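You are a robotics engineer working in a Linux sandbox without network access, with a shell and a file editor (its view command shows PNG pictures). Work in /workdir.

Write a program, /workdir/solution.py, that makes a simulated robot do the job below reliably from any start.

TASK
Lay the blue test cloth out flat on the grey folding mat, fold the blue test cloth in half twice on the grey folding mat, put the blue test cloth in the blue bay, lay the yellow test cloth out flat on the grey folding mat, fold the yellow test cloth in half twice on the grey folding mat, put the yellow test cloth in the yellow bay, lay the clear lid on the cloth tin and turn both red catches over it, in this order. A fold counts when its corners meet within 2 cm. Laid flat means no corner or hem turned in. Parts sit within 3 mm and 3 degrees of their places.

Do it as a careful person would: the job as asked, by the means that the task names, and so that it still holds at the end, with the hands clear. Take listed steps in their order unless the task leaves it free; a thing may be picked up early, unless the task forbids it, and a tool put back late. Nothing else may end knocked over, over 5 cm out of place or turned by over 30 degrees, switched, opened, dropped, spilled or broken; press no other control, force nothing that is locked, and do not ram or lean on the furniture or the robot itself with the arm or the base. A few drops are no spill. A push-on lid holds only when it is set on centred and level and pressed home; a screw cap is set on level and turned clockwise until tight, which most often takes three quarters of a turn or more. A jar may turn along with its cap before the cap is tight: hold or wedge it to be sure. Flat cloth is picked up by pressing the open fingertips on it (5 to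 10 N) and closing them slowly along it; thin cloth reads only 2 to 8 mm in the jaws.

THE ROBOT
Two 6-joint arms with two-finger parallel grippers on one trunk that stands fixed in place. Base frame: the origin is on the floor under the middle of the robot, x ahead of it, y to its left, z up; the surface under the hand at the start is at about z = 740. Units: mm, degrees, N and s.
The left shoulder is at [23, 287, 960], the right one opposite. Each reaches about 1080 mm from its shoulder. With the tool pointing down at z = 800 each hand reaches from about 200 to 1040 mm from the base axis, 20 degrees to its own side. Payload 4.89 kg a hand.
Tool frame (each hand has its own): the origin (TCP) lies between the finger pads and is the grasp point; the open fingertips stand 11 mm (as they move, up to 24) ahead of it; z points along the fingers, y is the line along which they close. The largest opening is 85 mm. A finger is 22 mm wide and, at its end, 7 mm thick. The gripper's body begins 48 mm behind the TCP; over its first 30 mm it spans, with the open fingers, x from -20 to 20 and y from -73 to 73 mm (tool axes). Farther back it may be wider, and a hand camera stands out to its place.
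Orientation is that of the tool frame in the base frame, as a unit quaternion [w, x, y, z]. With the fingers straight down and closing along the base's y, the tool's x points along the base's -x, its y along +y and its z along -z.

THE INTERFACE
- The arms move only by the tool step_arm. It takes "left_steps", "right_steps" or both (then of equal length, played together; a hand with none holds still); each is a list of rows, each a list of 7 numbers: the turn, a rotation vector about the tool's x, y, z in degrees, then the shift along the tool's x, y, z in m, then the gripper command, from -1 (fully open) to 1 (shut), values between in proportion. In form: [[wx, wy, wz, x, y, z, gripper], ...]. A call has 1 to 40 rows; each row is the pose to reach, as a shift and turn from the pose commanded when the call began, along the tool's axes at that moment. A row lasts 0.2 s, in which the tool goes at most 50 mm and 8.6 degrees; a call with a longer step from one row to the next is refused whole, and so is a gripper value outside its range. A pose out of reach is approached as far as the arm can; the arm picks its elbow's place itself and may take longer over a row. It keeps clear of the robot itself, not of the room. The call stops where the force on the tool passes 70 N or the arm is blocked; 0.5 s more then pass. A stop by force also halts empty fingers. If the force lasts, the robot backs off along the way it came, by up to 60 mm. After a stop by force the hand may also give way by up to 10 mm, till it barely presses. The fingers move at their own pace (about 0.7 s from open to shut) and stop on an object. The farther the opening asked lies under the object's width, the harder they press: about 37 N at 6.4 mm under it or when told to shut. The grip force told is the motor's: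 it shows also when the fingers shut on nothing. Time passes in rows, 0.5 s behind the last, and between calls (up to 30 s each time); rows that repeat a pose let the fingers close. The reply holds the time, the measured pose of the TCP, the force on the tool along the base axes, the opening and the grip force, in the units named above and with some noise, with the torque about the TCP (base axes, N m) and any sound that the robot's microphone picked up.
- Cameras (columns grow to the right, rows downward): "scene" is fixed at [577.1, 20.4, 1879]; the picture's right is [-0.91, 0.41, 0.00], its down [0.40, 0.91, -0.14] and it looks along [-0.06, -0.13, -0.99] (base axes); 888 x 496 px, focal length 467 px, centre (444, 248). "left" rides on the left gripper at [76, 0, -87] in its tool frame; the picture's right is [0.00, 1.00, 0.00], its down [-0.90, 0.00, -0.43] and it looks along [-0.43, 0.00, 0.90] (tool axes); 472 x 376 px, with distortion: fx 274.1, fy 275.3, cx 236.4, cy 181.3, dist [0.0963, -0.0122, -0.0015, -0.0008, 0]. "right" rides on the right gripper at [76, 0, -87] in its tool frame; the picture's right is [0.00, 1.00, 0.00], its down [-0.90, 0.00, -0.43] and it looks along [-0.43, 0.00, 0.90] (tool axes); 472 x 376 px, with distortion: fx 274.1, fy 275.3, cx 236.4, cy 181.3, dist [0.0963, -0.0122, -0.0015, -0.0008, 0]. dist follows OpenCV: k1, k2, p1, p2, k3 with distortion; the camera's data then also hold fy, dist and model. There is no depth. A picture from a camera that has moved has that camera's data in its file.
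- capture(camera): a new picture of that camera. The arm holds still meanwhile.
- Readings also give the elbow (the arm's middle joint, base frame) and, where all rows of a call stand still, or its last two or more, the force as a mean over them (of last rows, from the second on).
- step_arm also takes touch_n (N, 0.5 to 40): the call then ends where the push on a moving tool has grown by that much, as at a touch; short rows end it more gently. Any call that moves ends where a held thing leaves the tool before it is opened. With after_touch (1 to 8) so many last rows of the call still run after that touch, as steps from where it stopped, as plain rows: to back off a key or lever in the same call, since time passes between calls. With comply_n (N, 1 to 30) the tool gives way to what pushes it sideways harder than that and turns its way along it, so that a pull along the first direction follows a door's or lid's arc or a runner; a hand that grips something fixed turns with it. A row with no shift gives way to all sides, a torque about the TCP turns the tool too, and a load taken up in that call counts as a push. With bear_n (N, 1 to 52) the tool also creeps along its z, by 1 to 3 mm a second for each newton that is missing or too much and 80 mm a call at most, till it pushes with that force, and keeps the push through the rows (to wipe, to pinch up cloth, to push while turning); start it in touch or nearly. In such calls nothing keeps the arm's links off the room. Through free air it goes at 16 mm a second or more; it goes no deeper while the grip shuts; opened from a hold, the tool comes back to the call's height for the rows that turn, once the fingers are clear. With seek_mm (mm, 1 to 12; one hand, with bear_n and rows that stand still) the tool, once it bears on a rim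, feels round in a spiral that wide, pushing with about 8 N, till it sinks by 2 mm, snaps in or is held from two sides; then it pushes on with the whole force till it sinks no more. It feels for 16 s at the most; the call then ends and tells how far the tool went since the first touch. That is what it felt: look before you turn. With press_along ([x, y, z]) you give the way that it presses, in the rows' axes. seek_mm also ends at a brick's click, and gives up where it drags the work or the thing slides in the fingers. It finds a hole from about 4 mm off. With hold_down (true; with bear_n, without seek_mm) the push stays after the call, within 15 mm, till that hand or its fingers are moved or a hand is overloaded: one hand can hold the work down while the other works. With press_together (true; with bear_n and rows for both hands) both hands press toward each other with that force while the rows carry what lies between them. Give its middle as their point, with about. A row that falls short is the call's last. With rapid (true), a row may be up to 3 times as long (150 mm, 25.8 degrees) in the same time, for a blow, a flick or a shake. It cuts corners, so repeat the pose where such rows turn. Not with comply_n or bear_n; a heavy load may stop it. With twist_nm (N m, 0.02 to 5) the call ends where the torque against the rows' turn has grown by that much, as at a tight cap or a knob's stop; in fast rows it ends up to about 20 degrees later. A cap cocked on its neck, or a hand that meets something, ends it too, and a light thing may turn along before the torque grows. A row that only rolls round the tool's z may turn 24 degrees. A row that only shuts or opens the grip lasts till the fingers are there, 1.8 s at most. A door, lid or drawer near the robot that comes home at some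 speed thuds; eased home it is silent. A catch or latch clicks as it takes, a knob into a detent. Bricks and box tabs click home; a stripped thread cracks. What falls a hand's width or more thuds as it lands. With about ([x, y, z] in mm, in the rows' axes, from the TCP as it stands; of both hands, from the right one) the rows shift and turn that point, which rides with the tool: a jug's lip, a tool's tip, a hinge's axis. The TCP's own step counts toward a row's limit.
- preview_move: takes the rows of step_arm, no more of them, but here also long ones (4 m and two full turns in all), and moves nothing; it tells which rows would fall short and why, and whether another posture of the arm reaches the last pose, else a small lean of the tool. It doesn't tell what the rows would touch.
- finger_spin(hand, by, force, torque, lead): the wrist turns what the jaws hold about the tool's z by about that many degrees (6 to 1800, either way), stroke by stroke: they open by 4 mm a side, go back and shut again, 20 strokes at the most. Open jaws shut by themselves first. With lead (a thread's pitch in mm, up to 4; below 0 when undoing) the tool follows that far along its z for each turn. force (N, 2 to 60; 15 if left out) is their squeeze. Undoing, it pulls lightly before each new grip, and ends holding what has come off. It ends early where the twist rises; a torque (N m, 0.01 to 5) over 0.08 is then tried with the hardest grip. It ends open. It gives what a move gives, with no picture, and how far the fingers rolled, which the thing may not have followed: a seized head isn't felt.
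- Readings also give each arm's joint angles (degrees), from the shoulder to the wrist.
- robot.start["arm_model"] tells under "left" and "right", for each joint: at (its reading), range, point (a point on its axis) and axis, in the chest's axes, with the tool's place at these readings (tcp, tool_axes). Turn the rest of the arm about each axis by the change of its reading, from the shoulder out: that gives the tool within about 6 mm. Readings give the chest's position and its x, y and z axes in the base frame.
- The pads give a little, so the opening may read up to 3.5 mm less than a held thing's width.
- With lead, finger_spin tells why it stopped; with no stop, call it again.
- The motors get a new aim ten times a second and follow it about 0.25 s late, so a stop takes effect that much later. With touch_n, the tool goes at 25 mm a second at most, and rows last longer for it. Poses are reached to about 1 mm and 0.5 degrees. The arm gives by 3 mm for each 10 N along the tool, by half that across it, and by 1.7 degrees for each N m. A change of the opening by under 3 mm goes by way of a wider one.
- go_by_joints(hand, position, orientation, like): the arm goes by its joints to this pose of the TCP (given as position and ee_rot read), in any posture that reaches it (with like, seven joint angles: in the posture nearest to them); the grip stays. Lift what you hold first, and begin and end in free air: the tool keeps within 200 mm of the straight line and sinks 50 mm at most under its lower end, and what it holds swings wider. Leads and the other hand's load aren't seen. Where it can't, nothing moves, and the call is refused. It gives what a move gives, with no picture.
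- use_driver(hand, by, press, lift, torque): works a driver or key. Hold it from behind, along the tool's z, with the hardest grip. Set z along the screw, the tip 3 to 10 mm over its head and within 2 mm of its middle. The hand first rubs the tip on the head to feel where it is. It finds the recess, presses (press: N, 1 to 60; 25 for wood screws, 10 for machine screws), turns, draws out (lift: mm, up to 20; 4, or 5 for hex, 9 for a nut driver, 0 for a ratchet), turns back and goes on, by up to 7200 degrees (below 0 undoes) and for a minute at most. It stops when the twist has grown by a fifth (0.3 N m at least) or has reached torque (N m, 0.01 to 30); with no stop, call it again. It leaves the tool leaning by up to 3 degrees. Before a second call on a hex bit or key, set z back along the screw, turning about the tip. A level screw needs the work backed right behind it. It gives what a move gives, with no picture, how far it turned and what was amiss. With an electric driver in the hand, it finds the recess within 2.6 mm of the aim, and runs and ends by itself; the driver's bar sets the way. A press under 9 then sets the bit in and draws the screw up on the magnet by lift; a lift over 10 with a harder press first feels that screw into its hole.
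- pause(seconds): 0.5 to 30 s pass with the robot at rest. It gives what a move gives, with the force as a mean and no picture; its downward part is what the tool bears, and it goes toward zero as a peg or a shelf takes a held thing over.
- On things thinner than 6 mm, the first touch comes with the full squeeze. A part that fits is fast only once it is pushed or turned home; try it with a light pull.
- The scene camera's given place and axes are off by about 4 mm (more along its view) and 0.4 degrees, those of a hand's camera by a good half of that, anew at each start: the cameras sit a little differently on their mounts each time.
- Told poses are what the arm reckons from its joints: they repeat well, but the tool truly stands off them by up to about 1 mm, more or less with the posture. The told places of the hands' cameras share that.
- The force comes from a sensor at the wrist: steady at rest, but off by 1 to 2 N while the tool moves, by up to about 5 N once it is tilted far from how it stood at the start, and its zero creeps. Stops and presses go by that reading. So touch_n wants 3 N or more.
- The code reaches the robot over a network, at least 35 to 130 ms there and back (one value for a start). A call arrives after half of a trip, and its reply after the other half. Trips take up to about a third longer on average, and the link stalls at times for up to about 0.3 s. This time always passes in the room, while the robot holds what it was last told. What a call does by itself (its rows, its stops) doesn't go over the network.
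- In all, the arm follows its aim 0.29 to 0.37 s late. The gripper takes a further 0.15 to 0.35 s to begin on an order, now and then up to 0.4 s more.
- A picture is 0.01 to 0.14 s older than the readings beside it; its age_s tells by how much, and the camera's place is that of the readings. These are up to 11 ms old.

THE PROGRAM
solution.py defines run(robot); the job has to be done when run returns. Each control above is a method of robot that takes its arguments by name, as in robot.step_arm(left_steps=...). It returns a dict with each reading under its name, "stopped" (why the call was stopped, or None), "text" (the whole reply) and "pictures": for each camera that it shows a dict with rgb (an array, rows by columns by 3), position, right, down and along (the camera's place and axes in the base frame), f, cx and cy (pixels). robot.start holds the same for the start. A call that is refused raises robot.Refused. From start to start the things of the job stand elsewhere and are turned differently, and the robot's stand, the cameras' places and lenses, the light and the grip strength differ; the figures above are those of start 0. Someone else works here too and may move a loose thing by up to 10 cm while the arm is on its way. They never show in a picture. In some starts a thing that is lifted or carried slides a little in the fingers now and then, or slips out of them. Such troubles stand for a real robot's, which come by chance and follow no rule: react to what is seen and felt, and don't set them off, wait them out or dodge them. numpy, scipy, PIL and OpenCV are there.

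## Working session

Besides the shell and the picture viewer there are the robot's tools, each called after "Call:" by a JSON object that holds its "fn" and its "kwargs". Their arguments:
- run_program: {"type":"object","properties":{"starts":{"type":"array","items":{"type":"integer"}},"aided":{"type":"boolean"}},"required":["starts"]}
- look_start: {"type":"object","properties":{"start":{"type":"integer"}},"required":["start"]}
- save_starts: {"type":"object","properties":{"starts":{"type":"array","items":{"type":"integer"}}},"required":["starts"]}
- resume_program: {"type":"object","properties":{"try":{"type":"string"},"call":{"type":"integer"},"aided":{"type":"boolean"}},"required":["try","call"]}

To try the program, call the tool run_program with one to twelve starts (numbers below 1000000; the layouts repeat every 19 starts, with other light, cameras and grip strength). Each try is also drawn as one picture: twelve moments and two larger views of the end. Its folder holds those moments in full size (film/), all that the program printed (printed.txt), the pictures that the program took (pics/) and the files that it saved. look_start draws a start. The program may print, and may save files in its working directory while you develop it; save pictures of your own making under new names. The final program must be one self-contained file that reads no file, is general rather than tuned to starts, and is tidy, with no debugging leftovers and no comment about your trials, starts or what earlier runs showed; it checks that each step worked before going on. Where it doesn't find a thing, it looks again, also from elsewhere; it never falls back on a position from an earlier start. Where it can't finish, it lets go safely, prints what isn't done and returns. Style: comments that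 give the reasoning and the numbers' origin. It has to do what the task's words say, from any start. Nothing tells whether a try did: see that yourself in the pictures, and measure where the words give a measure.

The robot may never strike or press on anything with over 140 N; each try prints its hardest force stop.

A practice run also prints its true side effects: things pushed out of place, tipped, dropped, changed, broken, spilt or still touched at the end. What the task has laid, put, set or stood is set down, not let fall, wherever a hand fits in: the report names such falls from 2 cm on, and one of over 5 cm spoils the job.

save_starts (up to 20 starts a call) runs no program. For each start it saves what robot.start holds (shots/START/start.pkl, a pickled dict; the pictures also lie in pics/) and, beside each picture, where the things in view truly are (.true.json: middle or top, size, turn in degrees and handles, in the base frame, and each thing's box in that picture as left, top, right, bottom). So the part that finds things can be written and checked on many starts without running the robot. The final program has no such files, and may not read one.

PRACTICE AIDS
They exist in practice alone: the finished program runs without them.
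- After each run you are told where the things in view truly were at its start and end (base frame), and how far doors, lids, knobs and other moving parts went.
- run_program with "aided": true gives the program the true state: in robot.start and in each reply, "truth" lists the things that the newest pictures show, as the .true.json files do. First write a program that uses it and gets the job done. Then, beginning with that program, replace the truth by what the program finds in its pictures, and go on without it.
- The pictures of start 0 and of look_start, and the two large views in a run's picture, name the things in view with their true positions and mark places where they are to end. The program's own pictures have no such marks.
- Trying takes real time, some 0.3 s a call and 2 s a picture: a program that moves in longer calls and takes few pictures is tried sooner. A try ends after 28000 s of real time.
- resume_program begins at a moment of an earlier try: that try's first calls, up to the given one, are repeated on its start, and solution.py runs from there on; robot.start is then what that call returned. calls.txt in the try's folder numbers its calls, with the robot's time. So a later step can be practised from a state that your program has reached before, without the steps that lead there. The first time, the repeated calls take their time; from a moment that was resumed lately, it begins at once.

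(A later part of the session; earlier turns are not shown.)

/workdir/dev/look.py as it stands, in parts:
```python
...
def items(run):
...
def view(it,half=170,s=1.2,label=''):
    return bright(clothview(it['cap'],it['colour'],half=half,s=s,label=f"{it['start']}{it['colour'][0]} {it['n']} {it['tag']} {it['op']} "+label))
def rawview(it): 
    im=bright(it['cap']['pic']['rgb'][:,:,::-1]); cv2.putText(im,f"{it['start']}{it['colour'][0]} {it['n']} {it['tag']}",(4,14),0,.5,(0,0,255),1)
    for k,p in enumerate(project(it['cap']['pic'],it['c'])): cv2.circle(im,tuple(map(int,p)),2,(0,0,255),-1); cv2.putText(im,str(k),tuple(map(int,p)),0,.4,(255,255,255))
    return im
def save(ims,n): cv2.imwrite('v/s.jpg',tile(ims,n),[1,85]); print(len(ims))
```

Call:
{"fn": "run_program", "kwargs": {"starts": [156,157,158,159,160,161,162,163,164,165,166,167], "aided": true}}

```text
start 156: the program ran to its end; ended at 1047 s after 422 calls; force stops 0; side effects: none; picture: runs/066_start156/film.png
truly, at the start (base frame, mm): blue test cloth middle [859.0, 57.0, 754.0], its own corners [[763.0, 61.0, 741.0], [733.0, 14.0, 741.0], [908.0, -65.0, 764.0], [946.0, 132.0, 745.0]], 40% lying open; grey folding mat top [545.0, -82.0, 742.0], turned -90.0 degrees; blue bay top [500.0, -442.0, 744.0], turned -90.0 degrees; yellow test cloth middle [808.0, -184.0, 759.0], its own corners [[796.0, -154.0, 741.0], [749.0, -231.0, 741.0], [862.0, -292.0, 741.0], [882.0, -133.0, 741.0]], 27% lying open; yellow bay top [680.0, -442.0, 744.0], turned -90.0 degrees; clear tin lid middle [628.0, 296.0, 757.0], turned 103.0 degrees; front turn catch middle [398.0, -438.0, 800.0], turned to -0.0 degrees (shut 0.0, open 90.0); cloth tin middle [590.0, -442.0, 765.0], turned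 -90.0 degrees; back turn catch middle [782.0, -438.0, 800.0], turned to 0.0 degrees (shut 0.0, open 90.0)
truly, at the end (base frame, mm): blue test cloth middle [500.0, -434.0, 748.0], its own corners [[572.0, -373.0, 746.0], [572.0, -382.0, 745.0], [560.0, -371.0, 745.0], [567.0, -374.0, 748.0]], 26% lying open; grey folding mat top [545.0, -82.0, 742.0], turned -90.0 degrees; blue bay top [500.0, -442.0, 744.0], turned -90.0 degrees; yellow test cloth middle [557.0, -104.0, 748.0], its own corners [[493.0, -40.0, 743.0], [491.0, -57.0, 757.0], [483.0, -51.0, 746.0], [485.0, -58.0, 744.0]], 25% lying open; yellow bay top [680.0, -442.0, 744.0], turned -90.0 degrees; clear tin lid middle [628.0, 296.0, 757.0], turned 103.0 degrees; front turn catch middle [398.0, -438.0, 800.0], turned to 0.0 degrees (shut 0.0, open 90.0); cloth tin middle [590.0, -442.0, 765.0], turned -90.0 degrees; back turn catch middle [782.0, -438.0, 800.0], turned to 0.0 degrees (shut 0.0, open 90.0)
truly, parts that move: front turn catch turns from 0 (shut) to 90 (open) degrees: -0 at the start, -0 to -0 on the way, 0 at the end; back turn catch turns from 0 (shut) to 90 (open) degrees: 0 at the start, 0 to 0 on the way, 0 at the end
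Done: find and clear the mat
Done: lay out, fold and stow the blue cloth
Stopped, since time. Not done: lay out, fold and stow the yellow cloth; lay the lid on the tin; turn both catches

start 157: the program ran to its end; ended at 843 s after 360 calls; force stops 0; side effects: none; picture: runs/066_start157/film.png
truly, at the start (base frame, mm): blue test cloth middle [875.0, 34.0, 754.0], its own corners [[784.0, 32.0, 741.0], [775.0, -30.0, 741.0], [936.0, -93.0, 746.0], [994.0, 109.0, 748.0]], 40% lying open; grey folding mat top [545.0, -82.0, 742.0], turned -90.0 degrees; blue bay top [500.0, -442.0, 744.0], turned -90.0 degrees; yellow test cloth middle [836.0, -211.0, 755.0], its own corners [[811.0, -181.0, 741.0], [755.0, -236.0, 756.0], [874.0, -328.0, 741.0], [922.0, -182.0, 741.0]], 32% lying open; yellow bay top [680.0, -442.0, 744.0], turned -90.0 degrees; clear tin lid middle [616.0, 320.0, 757.0], turned -86.0 degrees; front turn catch middle [398.0, -438.0, 800.0], turned to -0.0 degrees (shut 0.0, open 90.0); cloth tin middle [590.0, -442.0, 765.0], turned -90.0 degrees; back turn catch middle [782.0, -438.0, 800.0], turned to 0.0 degrees (shut 0.0, open 90.0)
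truly, at the end (base frame, mm): blue test cloth middle [575.0, -124.0, 754.0], its own corners [[516.0, 10.0, 743.0], [662.0, -3.0, 743.0], [529.0, -160.0, 750.0], [580.0, -166.0, 774.0]], 47% lying open; grey folding mat top [545.0, -82.0, 742.0], turned -90.0 degrees; blue bay top [500.0, -442.0, 744.0], turned -90.0 degrees; yellow test cloth middle [836.0, -211.0, 755.0], its own corners [[811.0, -181.0, 741.0], [755.0, -235.0, 754.0], [874.0, -328.0, 741.0], [922.0, -182.0, 741.0]], 32% lying open; yellow bay top [680.0, -442.0, 744.0], turned -90.0 degrees; clear tin lid middle [616.0, 320.0, 757.0], turned -86.0 degrees; front turn catch middle [398.0, -438.0, 800.0], turned to -0.0 degrees (shut 0.0, open 90.0); cloth tin middle [590.0, -442.0, 765.0], turned -90.0 degrees; back turn catch middle [782.0, -438.0, 800.0], turned to 0.0 degrees (shut 0.0, open 90.0)
truly, parts that move: front turn catch turns from 0 (shut) to 90 (open) degrees: -0 at the start, -0 to -0 on the way, -0 at the end; back turn catch turns from 0 (shut) to 90 (open) degrees: 0 at the start, 0 to 0 on the way, 0 at the end
Done: find and clear the mat
Stopped, since time. Not done: lay out, fold and stow the blue cloth; lay out, fold and stow the yellow cloth; lay the lid on the tin; turn both catches

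start 158: the program ran to its end; ended at 836 s after 343 calls; force stops 0; side effects: none; picture: runs/066_start158/film.png
truly, at the start (base frame, mm): blue test cloth middle [909.0, 57.0, 754.0], its own corners [[813.0, 61.0, 741.0], [783.0, 14.0, 741.0], [958.0, -65.0, 764.0], [996.0, 132.0, 745.0]], 40% lying open; grey folding mat top [595.0, -82.0, 742.0], turned -90.0 degrees; blue bay top [550.0, -442.0, 744.0], turned -90.0 degrees; yellow test cloth middle [979.0, -189.0, 755.0], its own corners [[943.0, -117.0, 746.0], [900.0, -213.0, 747.0], [989.0, -329.0, 741.0], [1083.0, -160.0, 741.0]], 33% lying open; yellow bay top [730.0, -442.0, 744.0], turned -90.0 degrees; clear tin lid middle [573.0, 175.0, 759.0], turned -19.0 degrees; front turn catch middle [448.0, -438.0, 800.0], turned to -0.0 degrees (shut 0.0, open 90.0); cloth tin middle [640.0, -442.0, 765.0], turned -90.0 degrees; back turn catch middle [832.0, -438.0, 800.0], turned to 0.0 degrees (shut 0.0, open 90.0)
truly, at the end (base frame, mm): blue test cloth middle [584.0, -95.0, 745.0], its own corners [[661.0, -30.0, 743.0], [627.0, -32.0, 748.0], [634.0, -31.0, 747.0], [668.0, -36.0, 743.0]], 30% lying open; grey folding mat top [595.0, -82.0, 742.0], turned -90.0 degrees; blue bay top [550.0, -442.0, 744.0], turned -90.0 degrees; yellow test cloth middle [979.0, -189.0, 755.0], its own corners [[943.0, -117.0, 746.0], [900.0, -213.0, 747.0], [989.0, -329.0, 741.0], [1083.0, -160.0, 741.0]], 33% lying open; yellow bay top [730.0, -442.0, 744.0], turned -90.0 degrees; clear tin lid middle [598.0, 282.0, 757.0], turned -90.0 degrees; front turn catch middle [448.0, -438.0, 800.0], turned to -0.0 degrees (shut 0.0, open 90.0); cloth tin middle [640.0, -442.0, 765.0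], turned -90.0 degrees; back turn catch middle [832.0, -438.0, 800.0], turned to 0.0 degrees (shut 0.0, open 90.0)
truly, parts that move: front turn catch turns from 0 (shut) to 90 (open) degrees: -0 at the start, -0 to -0 on the way, -0 at the end; back turn catch turns from 0 (shut) to 90 (open) degrees: 0 at the start, 0 to 0 on the way, 0 at the end
Done: find and clear the mat
Stopped, since time. Not done: lay out, fold and stow the blue cloth; lay out, fold and stow the yellow cloth; lay the lid on the tin; turn both catches

start 159: the program ran to its end; ended at 969 s after 416 calls; force stops 0; side effects: none; picture: runs/066_start159/film.png
truly, at the start (base frame, mm): blue test cloth middle [849.0, 49.0, 756.0], its own corners [[763.0, 72.0, 741.0], [780.0, 2.0, 741.0], [875.0, -49.0, 741.0], [972.0, 54.0, 747.0]], 31% lying open; grey folding mat top [495.0, -82.0, 742.0], turned -90.0 degrees; blue bay top [450.0, -442.0, 744.0], turned -90.0 degrees; yellow test cloth middle [864.0, -250.0, 758.0], its own corners [[855.0, -185.0, 740.0], [789.0, -264.0, 754.0], [903.0, -365.0, 741.0], [942.0, -220.0, 741.0]], 30% lying open; yellow bay top [630.0, -442.0, 744.0], turned -90.0 degrees; clear tin lid middle [509.0, 184.0, 759.0], turned -165.0 degrees; back turn catch middle [732.0, -438.0, 800.0], turned to 0.0 degrees (shut 0.0, open 90.0); cloth tin middle [540.0, -442.0, 765.0], turned -90.0 degrees; front turn catch middle [348.0, -438.0, 800.0], turned to -0.0 degrees (shut 0.0, open 90.0)
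truly, at the end (base frame, mm): blue test cloth middle [484.0, -97.0, 745.0], its own corners [[537.0, -33.0, 744.0], [571.0, -38.0, 743.0], [555.0, -32.0, 743.0], [526.0, -34.0, 747.0]], 30% lying open; grey folding mat top [495.0, -82.0, 742.0], turned -90.0 degrees; blue bay top [450.0, -442.0, 744.0], turned -90.0 degrees; yellow test cloth middle [864.0, -250.0, 758.0], its own corners [[855.0, -185.0, 740.0], [789.0, -264.0, 754.0], [903.0, -365.0, 741.0], [942.0, -220.0, 741.0]], 30% lying open; yellow bay top [630.0, -442.0, 744.0], turned -90.0 degrees; clear tin lid middle [498.0, 283.0, 757.0], turned -90.0 degrees; front turn catch middle [348.0, -438.0, 800.0], turned to -0.0 degrees (shut 0.0, open 90.0); cloth tin middle [540.0, -442.0, 765.0], turned -90.0 degrees; back turn catch middle [732.0, -438.0, 800.0], turned to 0.0 degrees (shut 0.0, open 90.0)
truly, parts that move: back turn catch turns from 0 (shut) to 90 (open) degrees: 0 at the start, 0 to 0 on the way, 0 at the end; front turn catch turns from 0 (shut) to 90 (open) degrees: -0 at the start, -0 to -0 on the way, -0 at the end
Done: find and clear the mat
Stopped, since time. Not done: lay out, fold and stow the blue cloth; lay out, fold and stow the yellow cloth; lay the lid on the tin; turn both catches

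start 160: the program ran to its end; ended at 734 s after 340 calls; force stops 0; side effects: none; picture: runs/066_start160/film.png
truly, at the start (base frame, mm): blue test cloth middle [822.0, 59.0, 754.0], its own corners [[733.0, 81.0, 741.0], [737.0, 17.0, 741.0], [808.0, -43.0, 741.0], [962.0, 77.0, 746.0]], 37% lying open; grey folding mat top [445.0, -82.0, 742.0], turned -90.0 degrees; blue bay top [400.0, -442.0, 744.0], turned -90.0 degrees; yellow test cloth middle [778.0, -223.0, 755.0], its own corners [[753.0, -172.0, 741.0], [705.0, -252.0, 755.0], [823.0, -334.0, 741.0], [899.0, -208.0, 741.0]], 33% lying open; yellow bay top [580.0, -442.0, 744.0], turned -90.0 degrees; clear tin lid middle [424.0, 197.0, 759.0], turned 175.0 degrees; back turn catch middle [682.0, -438.0, 800.0], turned to 0.0 degrees (shut 0.0, open 90.0); cloth tin middle [490.0, -442.0, 765.0], turned -90.0 degrees; front turn catch middle [298.0, -438.0, 800.0], turned to -0.0 degrees (shut 0.0, open 90.0)
truly, at the end (base frame, mm): blue test cloth middle [403.0, -437.0, 747.0], its own corners [[474.0, -375.0, 748.0], [473.0, -377.0, 745.0], [461.0, -375.0, 745.0], [466.0, -376.0, 748.0]], 27% lying open; grey folding mat top [445.0, -82.0, 742.0], turned -90.0 degrees; blue bay top [399.0, -442.0, 744.0], turned -90.0 degrees; yellow test cloth middle [580.0, -444.0, 749.0], its own corners [[517.0, -389.0, 745.0], [506.0, -395.0, 747.0], [504.0, -388.0, 745.0], [504.0, -393.0, 745.0]], 26% lying open; yellow bay top [579.0, -442.0, 744.0], turned -90.0 degrees; clear tin lid middle [488.0, -442.0, 798.0], turned 90.0 degrees; front turn catch middle [297.0, -438.0, 800.0], turned to 0.0 degrees (shut 0.0, open 90.0); cloth tin middle [489.0, -442.0, 765.0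], turned -90.0 degrees; back turn catch middle [676.0, -442.0, 800.0], turned to 89.7 degrees (shut 0.0, open 90.0)
truly, parts that move: back turn catch turns from 0 (shut) to 90 (open) degrees: 0 at the start, 0 to 89.7 on the way, 89.7 at the end; front turn catch turns from 0 (shut) to 90 (open) degrees: -0 at the start, -0 to -0 on the way, 0 at the end
Done: find and clear the mat
Done: lay out, fold and stow the blue cloth
Done: lay out, fold and stow the yellow cloth
Done: lay the lid on the tin
Stopped, since a catch does not turn. Not done: turn both catches

start 161: the program ran to its end; ended at 1014 s after 415 calls; force stops 0; side effects: none; picture: runs/066_start161/film.png
truly, at the start (base frame, mm): blue test cloth middle [772.0, -14.0, 756.0], its own corners [[679.0, 9.0, 741.0], [704.0, -58.0, 741.0], [792.0, -111.0, 741.0], [906.0, 26.0, 747.0]], 38% lying open; grey folding mat top [445.0, -132.0, 742.0], turned -90.0 degrees; blue bay top [400.0, -492.0, 744.0], turned -90.0 degrees; yellow test cloth middle [795.0, -276.0, 756.0], its own corners [[775.0, -221.0, 741.0], [724.0, -292.0, 762.0], [822.0, -393.0, 743.0], [876.0, -259.0, 741.0]], 30% lying open; yellow bay top [580.0, -492.0, 744.0], turned -90.0 degrees; clear tin lid middle [555.0, 242.0, 757.0], turned -89.0 degrees; back turn catch middle [682.0, -488.0, 800.0], turned to 0.0 degrees (shut 0.0, open 90.0); cloth tin middle [490.0, -492.0, 765.0], turned -90.0 degrees; front turn catch middle [298.0, -488.0, 800.0], turned to -0.0 degrees (shut 0.0, open 90.0)
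truly, at the end (base frame, mm): blue test cloth middle [403.0, -488.0, 748.0], its own corners [[473.0, -431.0, 746.0], [473.0, -428.0, 749.0], [472.0, -427.0, 749.0], [467.0, -432.0, 745.0]], 26% lying open; grey folding mat top [445.0, -132.0, 742.0], turned -90.0 degrees; blue bay top [400.0, -492.0, 744.0], turned -90.0 degrees; yellow test cloth middle [433.0, -116.0, 754.0], its own corners [[379.0, -89.0, 743.0], [372.0, -63.0, 743.0], [422.0, -32.0, 755.0], [358.0, -130.0, 744.0]], 29% lying open; yellow bay top [580.0, -492.0, 744.0], turned -90.0 degrees; clear tin lid middle [555.0, 242.0, 757.0], turned -89.0 degrees; front turn catch middle [298.0, -488.0, 800.0], turned to 0.0 degrees (shut 0.0, open 90.0); cloth tin middle [490.0, -492.0, 765.0], turned -90.0 degrees; back turn catch middle [682.0, -488.0, 800.0], turned to 0.0 degrees (shut 0.0, open 90.0)
truly, parts that move: back turn catch turns from 0 (shut) to 90 (open) degrees: 0 at the start, 0 to 0 on the way, 0 at the end; front turn catch turns from 0 (shut) to 90 (open) degrees: -0 at the start, -0 to -0 on the way, 0 at the end
Done: find and clear the mat
Done: lay out, fold and stow the blue cloth
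Stopped, since time. Not done: lay out, fold and stow the yellow cloth; lay the lid on the tin; turn both catches

start 162: the program ran to its end; ended at 677 s after 297 calls; force stops 0; side effects: none; picture: runs/066_start162/film.png
truly, at the start (base frame, mm): blue test cloth middle [809.0, 7.0, 754.0], its own corners [[713.0, 11.0, 741.0], [683.0, -36.0, 741.0], [858.0, -115.0, 764.0], [896.0, 82.0, 745.0]], 40% lying open; grey folding mat top [495.0, -132.0, 742.0], turned -90.0 degrees; blue bay top [450.0, -492.0, 744.0], turned -90.0 degrees; yellow test cloth middle [851.0, -303.0, 755.0], its own corners [[837.0, -253.0, 740.0], [784.0, -328.0, 752.0], [892.0, -421.0, 741.0], [931.0, -278.0, 741.0]], 28% lying open; yellow bay top [630.0, -492.0, 744.0], turned -90.0 degrees; clear tin lid middle [507.0, 126.0, 759.0], turned -166.0 degrees; front turn catch middle [348.0, -488.0, 800.0], turned to -0.0 degrees (shut 0.0, open 90.0); cloth tin middle [540.0, -492.0, 765.0], turned -90.0 degrees; back turn catch middle [732.0, -488.0, 800.0], turned to 0.0 degrees (shut 0.0, open 90.0)
truly, at the end (base frame, mm): blue test cloth middle [452.0, -484.0, 747.0], its own corners [[512.0, -422.0, 745.0], [519.0, -424.0, 747.0], [523.0, -423.0, 749.0], [516.0, -426.0, 754.0]], 27% lying open; grey folding mat top [495.0, -132.0, 742.0], turned -90.0 degrees; blue bay top [449.0, -490.0, 744.0], turned -90.0 degrees; yellow test cloth middle [628.0, -486.0, 749.0], its own corners [[560.0, -425.0, 752.0], [556.0, -428.0, 745.0], [559.0, -431.0, 745.0], [566.0, -429.0, 744.0]], 26% lying open; yellow bay top [629.0, -491.0, 744.0], turned -90.0 degrees; clear tin lid middle [538.0, -490.0, 798.0], turned -90.0 degrees; front turn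 catch middle [352.0, -490.0, 800.0], turned to 90.0 degrees (shut 0.0, open 90.0); cloth tin middle [539.0, -491.0, 765.0], turned -90.0 degrees; back turn catch middle [727.0, -491.0, 800.0], turned to 90.0 degrees (shut 0.0, open 90.0)
truly, parts that move: front turn catch turns from 0 (shut) to 90 (open) degrees: -0 at the start, -0 to 90 on the way, 90 at the end; back turn catch turns from 0 (shut) to 90 (open) degrees: 0 at the start, 0 to 90 on the way, 90 at the end
Done: find and clear the mat
Done: lay out, fold and stow the blue cloth
Done: lay out, fold and stow the yellow cloth
Done: lay the lid on the tin
Done: turn both catches

start 163: the program ran to its end; ended at 1016 s after 426 calls; force stops 0; side effects: none; picture: runs/066_start163/film.png
truly, at the start (base frame, mm): blue test cloth middle [909.0, 57.0, 754.0], its own corners [[813.0, 61.0, 741.0], [783.0, 14.0, 741.0], [958.0, -65.0, 764.0], [996.0, 132.0, 745.0]], 40% lying open; grey folding mat top [595.0, -82.0, 742.0], turned -90.0 degrees; blue bay top [550.0, -442.0, 744.0], turned -90.0 degrees; yellow test cloth middle [959.0, -198.0, 755.0], its own corners [[952.0, -151.0, 741.0], [881.0, -191.0, 759.0], [962.0, -324.0, 741.0], [1038.0, -199.0, 741.0]], 27% lying open; yellow bay top [730.0, -442.0, 744.0], turned -90.0 degrees; clear tin lid middle [708.0, 286.0, 757.0], turned 98.0 degrees; front turn catch middle [448.0, -438.0, 800.0], turned to -0.0 degrees (shut 0.0, open 90.0); cloth tin middle [640.0, -442.0, 765.0], turned -90.0 degrees; back turn catch middle [832.0, -438.0, 800.0], turned to 0.0 degrees (shut 0.0, open 90.0)
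truly, at the end (base frame, mm): blue test cloth middle [553.0, -435.0, 747.0], its own corners [[615.0, -373.0, 745.0], [624.0, -379.0, 745.0], [624.0, -376.0, 746.0], [618.0, -374.0, 747.0]], 26% lying open; grey folding mat top [595.0, -82.0, 742.0], turned -90.0 degrees; blue bay top [550.0, -442.0, 744.0], turned -90.0 degrees; yellow test cloth middle [608.0, -101.0, 747.0], its own corners [[552.0, -28.0, 743.0], [545.0, -56.0, 755.0], [542.0, -40.0, 763.0], [547.0, -38.0, 747.0]], 27% lying open; yellow bay top [730.0, -442.0, 744.0], turned -90.0 degrees; clear tin lid middle [708.0, 286.0, 757.0], turned 98.0 degrees; front turn catch middle [448.0, -438.0, 800.0], turned to 0.0 degrees (shut 0.0, open 90.0); cloth tin middle [640.0, -442.0, 765.0], turned -90.0 degrees; back turn catch middle [832.0, -438.0, 800.0], turned to 0.0 degrees (shut 0.0, open 90.0)
truly, parts that move: front turn catch turns from 0 (shut) to 90 (open) degrees: -0 at the start, -0 to -0 on the way, 0 at the end; back turn catch turns from 0 (shut) to 90 (open) degrees: 0 at the start, 0 to 0 on the way, 0 at the end
Done: find and clear the mat
Done: lay out, fold and stow the blue cloth
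Stopped, since time. Not done: lay out, fold and stow the yellow cloth; lay the lid on the tin; turn both catches

start 164: the program ran to its end; ended at 838 s after 366 calls; force stops 0; side effects: none; picture: runs/066_start164/film.png
truly, at the start (base frame, mm): blue test cloth middle [847.0, -9.0, 757.0], its own corners [[756.0, -13.0, 741.0], [760.0, -91.0, 741.0], [868.0, -118.0, 743.0], [964.0, 82.0, 743.0]], 40% lying open; grey folding mat top [495.0, -182.0, 742.0], turned -90.0 degrees; blue bay top [450.0, -542.0, 744.0], turned -90.0 degrees; yellow test cloth middle [796.0, -295.0, 756.0], its own corners [[789.0, -234.0, 740.0], [718.0, -294.0, 756.0], [820.0, -417.0, 741.0], [882.0, -293.0, 741.0]], 28% lying open; yellow bay top [630.0, -542.0, 744.0], turned -90.0 degrees; clear tin lid middle [527.0, 79.0, 759.0], turned 161.0 degrees; front turn catch middle [348.0, -538.0, 800.0], turned to -0.0 degrees (shut 0.0, open 90.0); cloth tin middle [540.0, -542.0, 765.0], turned -90.0 degrees; back turn catch middle [732.0, -538.0, 800.0], turned to 0.0 degrees (shut 0.0, open 90.0)
truly, at the end (base frame, mm): blue test cloth middle [534.0, -116.0, 748.0], its own corners [[616.0, -11.0, 743.0], [609.0, -182.0, 779.0], [413.0, -230.0, 743.0], [411.0, 7.0, 743.0]], 69% lying open; grey folding mat top [495.0, -182.0, 742.0], turned -90.0 degrees; blue bay top [450.0, -542.0, 744.0], turned -90.0 degrees; yellow test cloth middle [796.0, -295.0, 756.0], its own corners [[789.0, -234.0, 740.0], [718.0, -294.0, 756.0], [820.0, -417.0, 741.0], [882.0, -293.0, 741.0]], 28% lying open; yellow bay top [630.0, -542.0, 744.0], turned -90.0 degrees; clear tin lid middle [503.0, 183.0, 757.0], turned 90.0 degrees; front turn catch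 middle [348.0, -538.0, 800.0], turned to -0.0 degrees (shut 0.0, open 90.0); cloth tin middle [540.0, -542.0, 765.0], turned -90.0 degrees; back turn catch middle [732.0, -538.0, 800.0], turned to 0.0 degrees (shut 0.0, open 90.0)
truly, parts that move: front turn catch turns from 0 (shut) to 90 (open) degrees: -0 at the start, -0 to -0 on the way, -0 at the end; back turn catch turns from 0 (shut) to 90 (open) degrees: 0 at the start, 0 to 0 on the way, 0 at the end
Done: find and clear the mat
Stopped, since time. Not done: lay out, fold and stow the blue cloth; lay out, fold and stow the yellow cloth; lay the lid on the tin; turn both catches

start 165: the program ran to its end; ended at 869 s after 372 calls; force stops 0; side effects: none; picture: runs/066_start165/film.png
truly, at the start (base frame, mm): blue test cloth middle [887.0, 69.0, 755.0], its own corners [[797.0, 79.0, 741.0], [808.0, -7.0, 741.0], [912.0, -24.0, 741.0], [1024.0, 121.0, 742.0]], 36% lying open; grey folding mat top [545.0, -82.0, 742.0], turned -90.0 degrees; blue bay top [500.0, -442.0, 744.0], turned -90.0 degrees; yellow test cloth middle [919.0, -206.0, 761.0], its own corners [[910.0, -151.0, 754.0], [866.0, -249.0, 741.0], [972.0, -317.0, 741.0], [994.0, -158.0, 741.0]], 25% lying open; yellow bay top [680.0, -442.0, 744.0], turned -90.0 degrees; clear tin lid middle [562.0, 241.0, 758.0], turned 90.0 degrees; front turn catch middle [398.0, -438.0, 800.0], turned to -0.0 degrees (shut 0.0, open 90.0); cloth tin middle [590.0, -442.0, 765.0], turned -90.0 degrees; back turn catch middle [782.0, -438.0, 800.0], turned to 0.0 degrees (shut 0.0, open 90.0)
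truly, at the end (base frame, mm): blue test cloth middle [503.0, -439.0, 747.0], its own corners [[575.0, -379.0, 754.0], [573.0, -383.0, 754.0], [566.0, -382.0, 746.0], [574.0, -382.0, 745.0]], 26% lying open; grey folding mat top [545.0, -82.0, 742.0], turned -90.0 degrees; blue bay top [500.0, -442.0, 744.0], turned -90.0 degrees; yellow test cloth middle [544.0, -123.0, 751.0], its own corners [[497.0, -29.0, 743.0], [451.0, -161.0, 744.0], [437.0, -146.0, 747.0], [497.0, -39.0, 745.0]], 32% lying open; yellow bay top [680.0, -442.0, 744.0], turned -90.0 degrees; clear tin lid middle [562.0, 241.0, 758.0], turned 90.0 degrees; front turn catch middle [398.0, -438.0, 800.0], turned to 0.0 degrees (shut 0.0, open 90.0); cloth tin middle [590.0, -442.0, 765.0], turned -90.0 degrees; back turn catch middle [782.0, -438.0, 800.0], turned to 0.0 degrees (shut 0.0, open 90.0)
truly, parts that move: front turn catch turns from 0 (shut) to 90 (open) degrees: -0 at the start, -0 to -0 on the way, 0 at the end; back turn catch turns from 0 (shut) to 90 (open) degrees: 0 at the start, 0 to 0 on the way, 0 at the end
Done: find and clear the mat
Done: lay out, fold and stow the blue cloth
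Stopped, since time. Not done: lay out, fold and stow the yellow cloth; lay the lid on the tin; turn both catches

start 166: the program ran to its end; ended at 832 s after 331 calls; force stops 2, the hardest at 70 N; side effects: none; picture: runs/066_start166/film.png
truly, at the start (base frame, mm): blue test cloth middle [809.0, 57.0, 754.0], its own corners [[713.0, 61.0, 741.0], [683.0, 14.0, 741.0], [858.0, -65.0, 764.0], [896.0, 132.0, 745.0]], 40% lying open; grey folding mat top [495.0, -82.0, 742.0], turned -90.0 degrees; blue bay top [450.0, -442.0, 744.0], turned -90.0 degrees; yellow test cloth middle [839.0, -201.0, 754.0], its own corners [[796.0, -133.0, 753.0], [770.0, -227.0, 748.0], [889.0, -316.0, 742.0], [905.0, -158.0, 741.0]], 32% lying open; yellow bay top [630.0, -442.0, 744.0], turned -90.0 degrees; clear tin lid middle [683.0, 293.0, 757.0], turned 90.0 degrees; back turn catch middle [732.0, -438.0, 800.0], turned to 0.0 degrees (shut 0.0, open 90.0); cloth tin middle [540.0, -442.0, 765.0], turned -90.0 degrees; front turn catch middle [348.0, -438.0, 800.0], turned to -0.0 degrees (shut 0.0, open 90.0)
truly, at the end (base frame, mm): blue test cloth middle [427.0, -93.0, 753.0], its own corners [[341.0, 33.0, 744.0], [405.0, -168.0, 759.0], [362.0, -206.0, 756.0], [496.0, -80.0, 743.0]], 45% lying open; grey folding mat top [495.0, -82.0, 742.0], turned -90.0 degrees; blue bay top [450.0, -442.0, 744.0], turned -90.0 degrees; yellow test cloth middle [839.0, -201.0, 754.0], its own corners [[796.0, -133.0, 753.0], [770.0, -227.0, 748.0], [889.0, -316.0, 742.0], [905.0, -158.0, 741.0]], 32% lying open; yellow bay top [630.0, -442.0, 744.0], turned -90.0 degrees; clear tin lid middle [683.0, 293.0, 757.0], turned 90.0 degrees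; front turn catch middle [348.0, -438.0, 800.0], turned to -0.0 degrees (shut 0.0, open 90.0); cloth tin middle [540.0, -442.0, 765.0], turned -90.0 degrees; back turn catch middle [732.0, -438.0, 800.0], turned to 0.0 degrees (shut 0.0, open 90.0)
truly, parts that move: back turn catch turns from 0 (shut) to 90 (open) degrees: 0 at the start, 0 to 0 on the way, 0 at the end; front turn catch turns from 0 (shut) to 90 (open) degrees: -0 at the start, -0 to -0 on the way, -0 at the end
Done: find and clear the mat
Stopped, since time. Not done: lay out, fold and stow the blue cloth; lay out, fold and stow the yellow cloth; lay the lid on the tin; turn both catches

start 167: the program ran to its end; ended at 944 s after 394 calls; force stops 0; side effects: none; picture: runs/066_start167/film.png
truly, at the start (base frame, mm): blue test cloth middle [859.0, 57.0, 754.0], its own corners [[763.0, 61.0, 741.0], [733.0, 14.0, 741.0], [908.0, -65.0, 764.0], [946.0, 132.0, 745.0]], 40% lying open; grey folding mat top [545.0, -82.0, 742.0], turned -90.0 degrees; blue bay top [500.0, -442.0, 744.0], turned -90.0 degrees; yellow test cloth middle [898.0, -245.0, 754.0], its own corners [[877.0, -189.0, 740.0], [816.0, -260.0, 754.0], [954.0, -348.0, 741.0], [977.0, -232.0, 741.0]], 28% lying open; yellow bay top [680.0, -442.0, 744.0], turned -90.0 degrees; clear tin lid middle [650.0, 274.0, 757.0], turned -84.0 degrees; front turn catch middle [398.0, -438.0, 800.0], turned to -0.0 degrees (shut 0.0, open 90.0); cloth tin middle [590.0, -442.0, 765.0], turned -90.0 degrees; back turn catch middle [782.0, -438.0, 800.0], turned to 0.0 degrees (shut 0.0, open 90.0)
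truly, at the end (base frame, mm): blue test cloth middle [499.0, -444.0, 748.0], its own corners [[569.0, -385.0, 745.0], [573.0, -387.0, 745.0], [572.0, -386.0, 745.0], [563.0, -395.0, 745.0]], 26% lying open; grey folding mat top [545.0, -82.0, 742.0], turned -90.0 degrees; blue bay top [500.0, -442.0, 744.0], turned -90.0 degrees; yellow test cloth middle [536.0, -95.0, 757.0], its own corners [[458.0, -30.0, 743.0], [548.0, -38.0, 744.0], [454.0, -40.0, 745.0], [511.0, -143.0, 743.0]], 28% lying open; yellow bay top [680.0, -442.0, 744.0], turned -90.0 degrees; clear tin lid middle [650.0, 274.0, 757.0], turned -84.0 degrees; front turn catch middle [398.0, -438.0, 800.0], turned to 0.0 degrees (shut 0.0, open 90.0); cloth tin middle [590.0, -442.0, 765.0], turned -90.0 degrees; back turn catch middle [782.0, -438.0, 800.0], turned to 0.0 degrees (shut 0.0, open 90.0)
truly, parts that move: front turn catch turns from 0 (shut) to 90 (open) degrees: -0 at the start, -0 to -0 on the way, 0 at the end; back turn catch turns from 0 (shut) to 90 (open) degrees: 0 at the start, 0 to 0 on the way, 0 at the end
Done: find and clear the mat
Done: lay out, fold and stow the blue cloth
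Stopped, since time. Not done: lay out, fold and stow the yellow cloth; lay the lid on the tin; turn both catches
```

```bash
cd /workdir/dev; python3 an.py 066
```

```text
156b f>47 h>#71 B>#90 ~99 (slip)!| z10 F1 8:14/13:13 b2 (slip)!F2 56:56 [ 0 50 1.5] r 88:88 [ 0 41 1.5] r 77:77 [ 0 46 2.0] r 66:66 [ 0 43 1.5] r 65:66 [ 0 41 2.0] r 77:77 [ 0 45 2.0] r 76:76 [ 0 39 2.0] REDO
156b B>87 h>97 ~96 h>95 ~97 h>94 ~99 | z1 F1 3:3/7:8 b1 F2 34:34 [ 0 38 2.4] r 16:16 [ 0 33 2.4] r 14:14 [ 0 27 2.0] r 17:17 [ 0 35 2.0] r 15:15 [ 0 31 2.4] r 23:23 [ 0 14 2.4] bay 16:16 S(100 4 2) 
156y f>#44 B>#73 h>93 ~98 | z15 F1 13:20/6:9 b2 F2 16:21 [ 0 31 3.3] r 15:22 [ 0 33 3.3] r 22:26 [ 0 35 2.9] r 26:26 [ 0 32 3.5] r 21:26 [ 0 33 3.5] r 18:23 [ 0 34 2.9] r 25:25 [ 0 35 3.3] REDO t=1047
157b f>33 B>71 h>96 ~96 i97 h>95 ~99 | z21 F1 8:21/3:6 b6 b3 (slip)!F2 49:49 [ 0 30 2.4] r 42:42 [ 0 29 2.4] r 38:38 [ 0 29 2.4] r 36:36 [ 0 30 2.4] r 38:38 [ 0 28 1.9] r 42:42 [ 0 29 2.4] r 40:40 [ 0 28 1.9] REDO
157b B>79 h>97 ~99 i99 | z5 F1 7:7/18:19 b2 (slip)!(slip)!| z5 F1 9:9/6:7 REDO
157b B>65 B>91 ~100 i100 | z20 F1 7:8/15:23 b0 F2 19:25 [ 0 44 2.9] r 48:54 [ 0 53 1.6] r 76:78 [ 0 34 1.6] r 121:122 REDO
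157b  t=843
158b f>56 B>52 n>!49 f>45 B>67 B>89 ~92 h>99 ~100 (slip)!| z9 F1 1:14/7:7 b6 b0 F2 17:17 [ 0 34 1.4] r 55:56 [ 0 32 1.4] r 68:68 [ 0 37 1.4] r 81:81 [ 0 39 1.4] r 94:94 REDO
158b B>37 n>!41 B>78 B>94 ~98 i98 | z5 F1 5:5/9:9 b0 F2 10:11 [ 0 34 2.5] r 32:33 [ 0 23 2.9] r 48:48 [ 0 17 2.5] r 49:50 [ 0 14 2.5] r 48:48 [ 0 17 2.5] r 43:43 [ 0 17 2.5] r 41:41 [ 0 18 2.5] REDO t=836
159b f>48 B>62 B>90 ~94 h>93 ~100 | z14 F1 4:5/1:1 b4 b4 b0 (slip)!#| z14 F1 11:11/4:7 REDO
159b B>48 B>92 ~94 h>#99 ~98 i99 | z13 F1 6:6/23:23 b0 F2 17:17 [ 0 38 2.8] r 46:46 [ 0 39 2.4] r 56:56 [ 0 39 2.0] r 87:87 [ 0 44 1.6] r 79:79 [ 0 54 1.6] r 81:81 [ 0 53 2.0] r 127:128 [ 0 73 2.0] REDO!
159b f>31 B>31 n>68 B>93 ~96 i97 h>98 | z16 F1 7:26/8:8 b-0 F2 38:38 [ 0 37 2.8] r 14:27 #[ 0 37 2.8] r 30:30 [ 0 21 2.8] r 43:43 [ 0 22 2.4] r 41:41 [ 0 14 2.8] r 45:45 REDO t=969
160b f>#46 B>61 B>60 n>85 h>95 ~100 | z1 F1 5:5/9:9 b1 (slip)!F2 20:20 [ 0 18 3.2] r 11:11 [ 0 15 2.4] bay 13:13 S(100 3 1) 
160y f>35 B>31 n>41 B>71 h>96 ~99 | z1 F1 6:6/1:1 b0 F2 13:13 [ 0 37 2.0] r 15:15 [ 0 32 2.4] r 13:13 [ 0 32 2.4] bay 14:14 S(100 3 2) (slip)(reach)(reach)(reach)(reach)(reach)(reach)(reach)(reach) t=734
161b f>45 B>74 h>95 ~96 h>95 ~97 i98 h>F97 ~96 h>96 ~99 | z14 F1 4:5/0:2 b-1 F2 11:11 #[ 0 34 2.8] r 23:25 [ 0 33 2.5] r 29:29 [ 0 32 2.8] bay 25:25 S(100 19 1) REDO
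161b B>53 B>94 ~90 h>95 ~99 | z15 F1 9:18/2:2 b0 F2 11:12 [ 0 13 2.8] r 6:8 [ 0 14 2.8] bay 7:8 S(100 5 1) 
161y f>30 B>#31 n>32 f>40 B>#84 h>96 ~100 | z10 F1 1:2/12:17 b1 F2 10:11 [ 0 39 2.5] r 22:25 [ 0 42 2.8] r 36:36 [ 0 44 3.1] r 32:33 [ 0 37 3.1] r 31:33 [ 0 39 2.5] r 33:35 [ 0 35 2.0] r 45:46 [ 0 48 1.7] REDO t=1014
162b f>54 B>72 h>92 (slip)~99 | z7 F1 2:3/5:9 b3 (slip)!F2 12:14 [ 0 19 2.8] r 12:15 [ 0 14 2.8] bay 12:13 S(100 5 1) 
162y f>35 B>56 h>77 h>96 | z12 F1 44:45/27:27 REDO
162y B>63 B>#93 ~98 | z12 F1 1:1/4:4 b0 F2 10:10 [ 0 22 2.4] r 30:33 [ 0 24 2.4] bay 10:10 S(100 5 1)  t=676
163b f>50 h>67 B>85 h>#98 ~100 | z4 F1 5:6/3:3 b5 b0 F2 9:9 [ 0 40 2.0] r 8:9 [ 0 20 2.4] r 12:12 [ 0 20 2.8] bay 11:11 S(100 6 1) 
163y f>46 B>42 n>58 B>45 n>(slip)!44 f>30 B>38 B>43 B>57 h>93 ~98 i99 h>F99 ~98 | z10 F1 16:18/7:17 b2 #| z10 F1 9:9/4:14 REDO
163y B>58 B>85 h>94 ~98 i99 | z3 F1 6:6/4:9 b-0 F2 16:21 [ 0 77 2.4] r 38:40 [ 0 71 2.8] r 44:46 [ 0 71 2.8] r 66:67 [ 0 65 2.8] r 73:74 [ 0 74 2.8] r 65:66 [ 0 30 2.4] r 26:29 [ 0 42 2.8] REDO t=1016
164b f>35 B>59 B>75 h>92 ~98 h>98 ~100 | z1 F1 3:3/1:2 b5 b6 b0 F2 10:10 [ 0 36 3.3] r 45:45 [ 0 48 2.4] r 48:48 [ 0 46 2.9] r 67:67 [ 0 35 2.4] r 85:85 [ 0 43 2.9] r 89:89 [ 0 45 2.4] r 85:85 [ 0 48 2.4] REDO
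164b h>56 h>59 n>(slip)!58 f>32 B>54 h>94 ~98 | z12 F1 36:38/12:12 b1 (slip)!| z12 F1 33:35/7:7 REDO
164b h>42 n>43 f>37 B>38 n>69  t=838
165b f>36 B>52 h>89 ~97 h>92 ~96 i98 h>96 ~99 | z16 F1 1:1/9:9 b0 !F2 135:135 REDO
165b B>#43 B>36 n>!36 f>#36 B>54 B>#79 h>88 ~96 h>88 h>94 ~99 i100 | z4 F1 1:1/4:4 b-0 F2 28:28 [ 0 40 2.4] r 14:16 [ 0 38 2.4] r 10:12 [ 0 13 2.4] r 14:17 [ 0 15 2.4] bay 9:12 S(100 3 0) 
165y f>32 B>73 h>91 ~99 i100 | z18 F1 2:2/3:3 b0 F2 140:140 REDO t=869
166b f>61 h>64 h>93 ~95 i96 | z5 F1 7:7/5:6 b0 F2 33:33 [ 0 35 3.2] r 21:22 [ 0 24 2.8] r 28:29 [ 0 29 2.8] r 30:31 [ 0 19 2.3] r 36:37 [ 0 14 2.3] r 37:38 [ 0 19 2.3] r 36:37 [ 0 16 2.3] REDO
166b B>#36 B>46 B>(stop)(stop)54 B>#96 ~99 | z7 F1 5:9/2:2 b4 b4 b0 F2 8:15 [ 0 34 2.8] r 14:16 [ 0 62 2.8] r 28:28 [ 0 33 2.3] r 27:27 [ 0 34 2.3] r 33:34 [ 0 37 2.3] r 33:33 [ 0 39 2.3] r 36:37 [ 0 39 2.3] REDO
166b B>45  t=832
167b f>44 B>94 ~99 | z13 F1 6:11/1:1 b0 F2 13:13 [ 0 23 2.3] r 8:8 [ 0 24 2.3] bay 13:13 S(100 3 1) 
167y f>28 B>46 h>69 h>90 ~96 i97 h>93 ~99 | z6 F1 4:4/2:7 b7 b-0 F2 10:10 [ 0 41 2.3] r 22:26 [ 0 39 2.3] r 20:22 [ 0 39 2.3] r 27:29 [ 0 37 2.3] r 33:35 [ 0 42 2.3] r 33:36 [ 0 42 2.3] r 31:34 [ 0 41 2.3] REDO
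167y B>84 h>97 ~95 i97 h>100 | z8 F1 6:6/2:6 b0 F2 10:10 [ 0 69 2.1] r 33:33 [ 0 56 2.1] r 59:59 [ 0 42 2.1] r 55:55 [ 0 54 2.1] r 72:73 [ 0 44 2.3] r 103:103 [ 0 34 2.3] r 132:132 [ 0 72 2.1] REDO t=944
```

```bash
cd /workdir/dev; cat t21.py t37.py; ls p4_*.py; grep -n "hold" p4_06[0-4].py | head -30; grep -n "reach" ../runs/066_start160/log.txt | cut -c1-420 | head -4
```

```text
# usage: t21.py RUN tags starts [cols] [scale]
from look import *
from an import four, pairs
import sys
tags=sys.argv[2].split(','); starts=sys.argv[3].split(',')
sc=float(sys.argv[5]) if len(sys.argv)>5 else .8
ims=[cv2.resize(rawview(it),None,fx=sc,fy=sc,interpolation=cv2.INTER_AREA) for it in items(sys.argv[1]) if it['tag'] in tags and (it['start'] in starts or it['start']+it['colour'][0] in starts or starts==['all'])]
save(ims,int(sys.argv[4]) if len(sys.argv)>4 else 4)
from look import *
from an import four, pairs
import sys
tags=sys.argv[2].split(','); starts=sys.argv[3].split(',')
half=int(sys.argv[5]); s=float(sys.argv[6])
ims=[view(it,half,s,four(it['c']) if it['tag']=='fold2' else '') for it in items(sys.argv[1]) if it['tag'] in tags and (it['start'] in starts or it['start']+it['colour'][0] in starts or starts==['all']) and (it['tag']!='fold2' or np.ptp(it['c'][:,0])<150)]
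save(ims,int(sys.argv[4]))
p4_050.py
p4_053.py
p4_054.py
p4_055.py
p4_063.py
p4_064.py
p4_065.py
p4_cloth.py
p4_old.py
p4_063.py:45:    """One finger holds the cloth down while the other sweeps its rim up from the mat, with all its layers.
p4_063.py:53:    """A pinch on the top layer behind a jutting point; it lets layers part that a plough would hold together."""
p4_063.py:158:        """Shut the fingers along the cloth and lift it a little; True if every hand holds some.
p4_063.py:174:        return self.holds(grips)
p4_063.py:184:    def holds(self, hands):
p4_063.py:297:            if pull() > 0.75 or not self.holds(HANDS) or arms.move(
p4_063.py:436:        A pinch takes only the layer that it touches and those on it. So, while the right hand holds the crease,
p4_063.py:504:        good = self.hangs_together(start + vec(0, half)) and self.holds(HANDS)
p4_064.py:45:    """One finger holds the cloth down while the other sweeps its rim up from the mat, with all its layers.
p4_064.py:59:    """A pinch on the top layer behind a jutting point; it lets layers part that a plough would hold together."""
p4_064.py:164:        """Shut the fingers along the cloth and lift it a little; True if every hand holds some.
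p4_064.py:180:        return self.holds(grips)
p4_064.py:190:    def holds(self, hands):
p4_064.py:306:            if pull() > 0.75 or not self.holds(HANDS) or arms.move(
p4_064.py:450:        A pinch takes only the layer that it touches and those on it. So, while the right hand holds the crease,
p4_064.py:518:        good = self.hangs_together(start + vec(0, half)) and self.holds(HANDS)
p4_064.py:544:        if OPT['hold'] == 'A':
499:[316 2530s t=693.2] step_arm 8  r:[294.6, -436.5, 850.1] F[-0.1, -0.1, 0.4] T[0.05, 0.0] g26.4/0.0 | right hand out of reach, approached as far as the arm can: row 8 (row 8: the arm would meet the robot's body; short by 3.0 mm and 0.0 degrees)
500:[317 2531s t=694.1] step_arm 6 {'touch_n': 5} r:[294.6, -436.7, 848.9] F[-0.4, -0.1, 0.9] T[0.03, -0.03] g26.4/0.0 | right hand out of reach, approached as far as the arm can: row 1 (row 1: the arm would meet the robot's body; short by 3.0 mm and 0.0 degrees)
510:[327 2554s t=714.1] step_arm 8  r:[295.1, -439.3, 849.5] F[-0.2, -0.6, 0.0] T[0.1, -0.02] g26.4/0.1 | right hand out of reach, approached as far as the arm can: row 8 (row 8: the arm would meet the robot's body; short by 3.0 mm and 0.0 degrees)
511:[328 2555s t=715.0] step_arm 6 {'touch_n': 5} r:[294.9, -439.2, 848.7] F[0.1, -0.5, 0.0] T[0.06, 0.02] g26.4/0.0 | right hand out of reach, approached as far as the arm can: row 1 (row 1: the arm would meet the robot's body; short by 4.0 mm and 0.0 degrees)
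```

```bash
cd /workdir/dev; cat > t53.py <<'EOF'
# t53.py RUN start:colour:nth ... : fold2, carry, relay, carry, relay for the nth fold2 of that cloth
from look import *
import sys
its=list(items(sys.argv[1])); ims=[]
for key in sys.argv[2:]:
    s,c,n=key.split(':'); L=[it for it in its if it['start']==s and it['colour'][0]==c]
    i=[k for k,it in enumerate(L) if it['tag']=='fold2'][int(n)]
    for it in L[i:i+4]:
        ims.append(cv2.resize(rawview(it),(376,300)) if it['tag']=='carry' else cv2.resize(view(it,half=110,s=1.5),(376,300)))
save(ims,4)
EOF
python3 t53.py 066 164:b:0 167:y:0 167:y:1 158:b:1 162:y:0
```

```text
20
```

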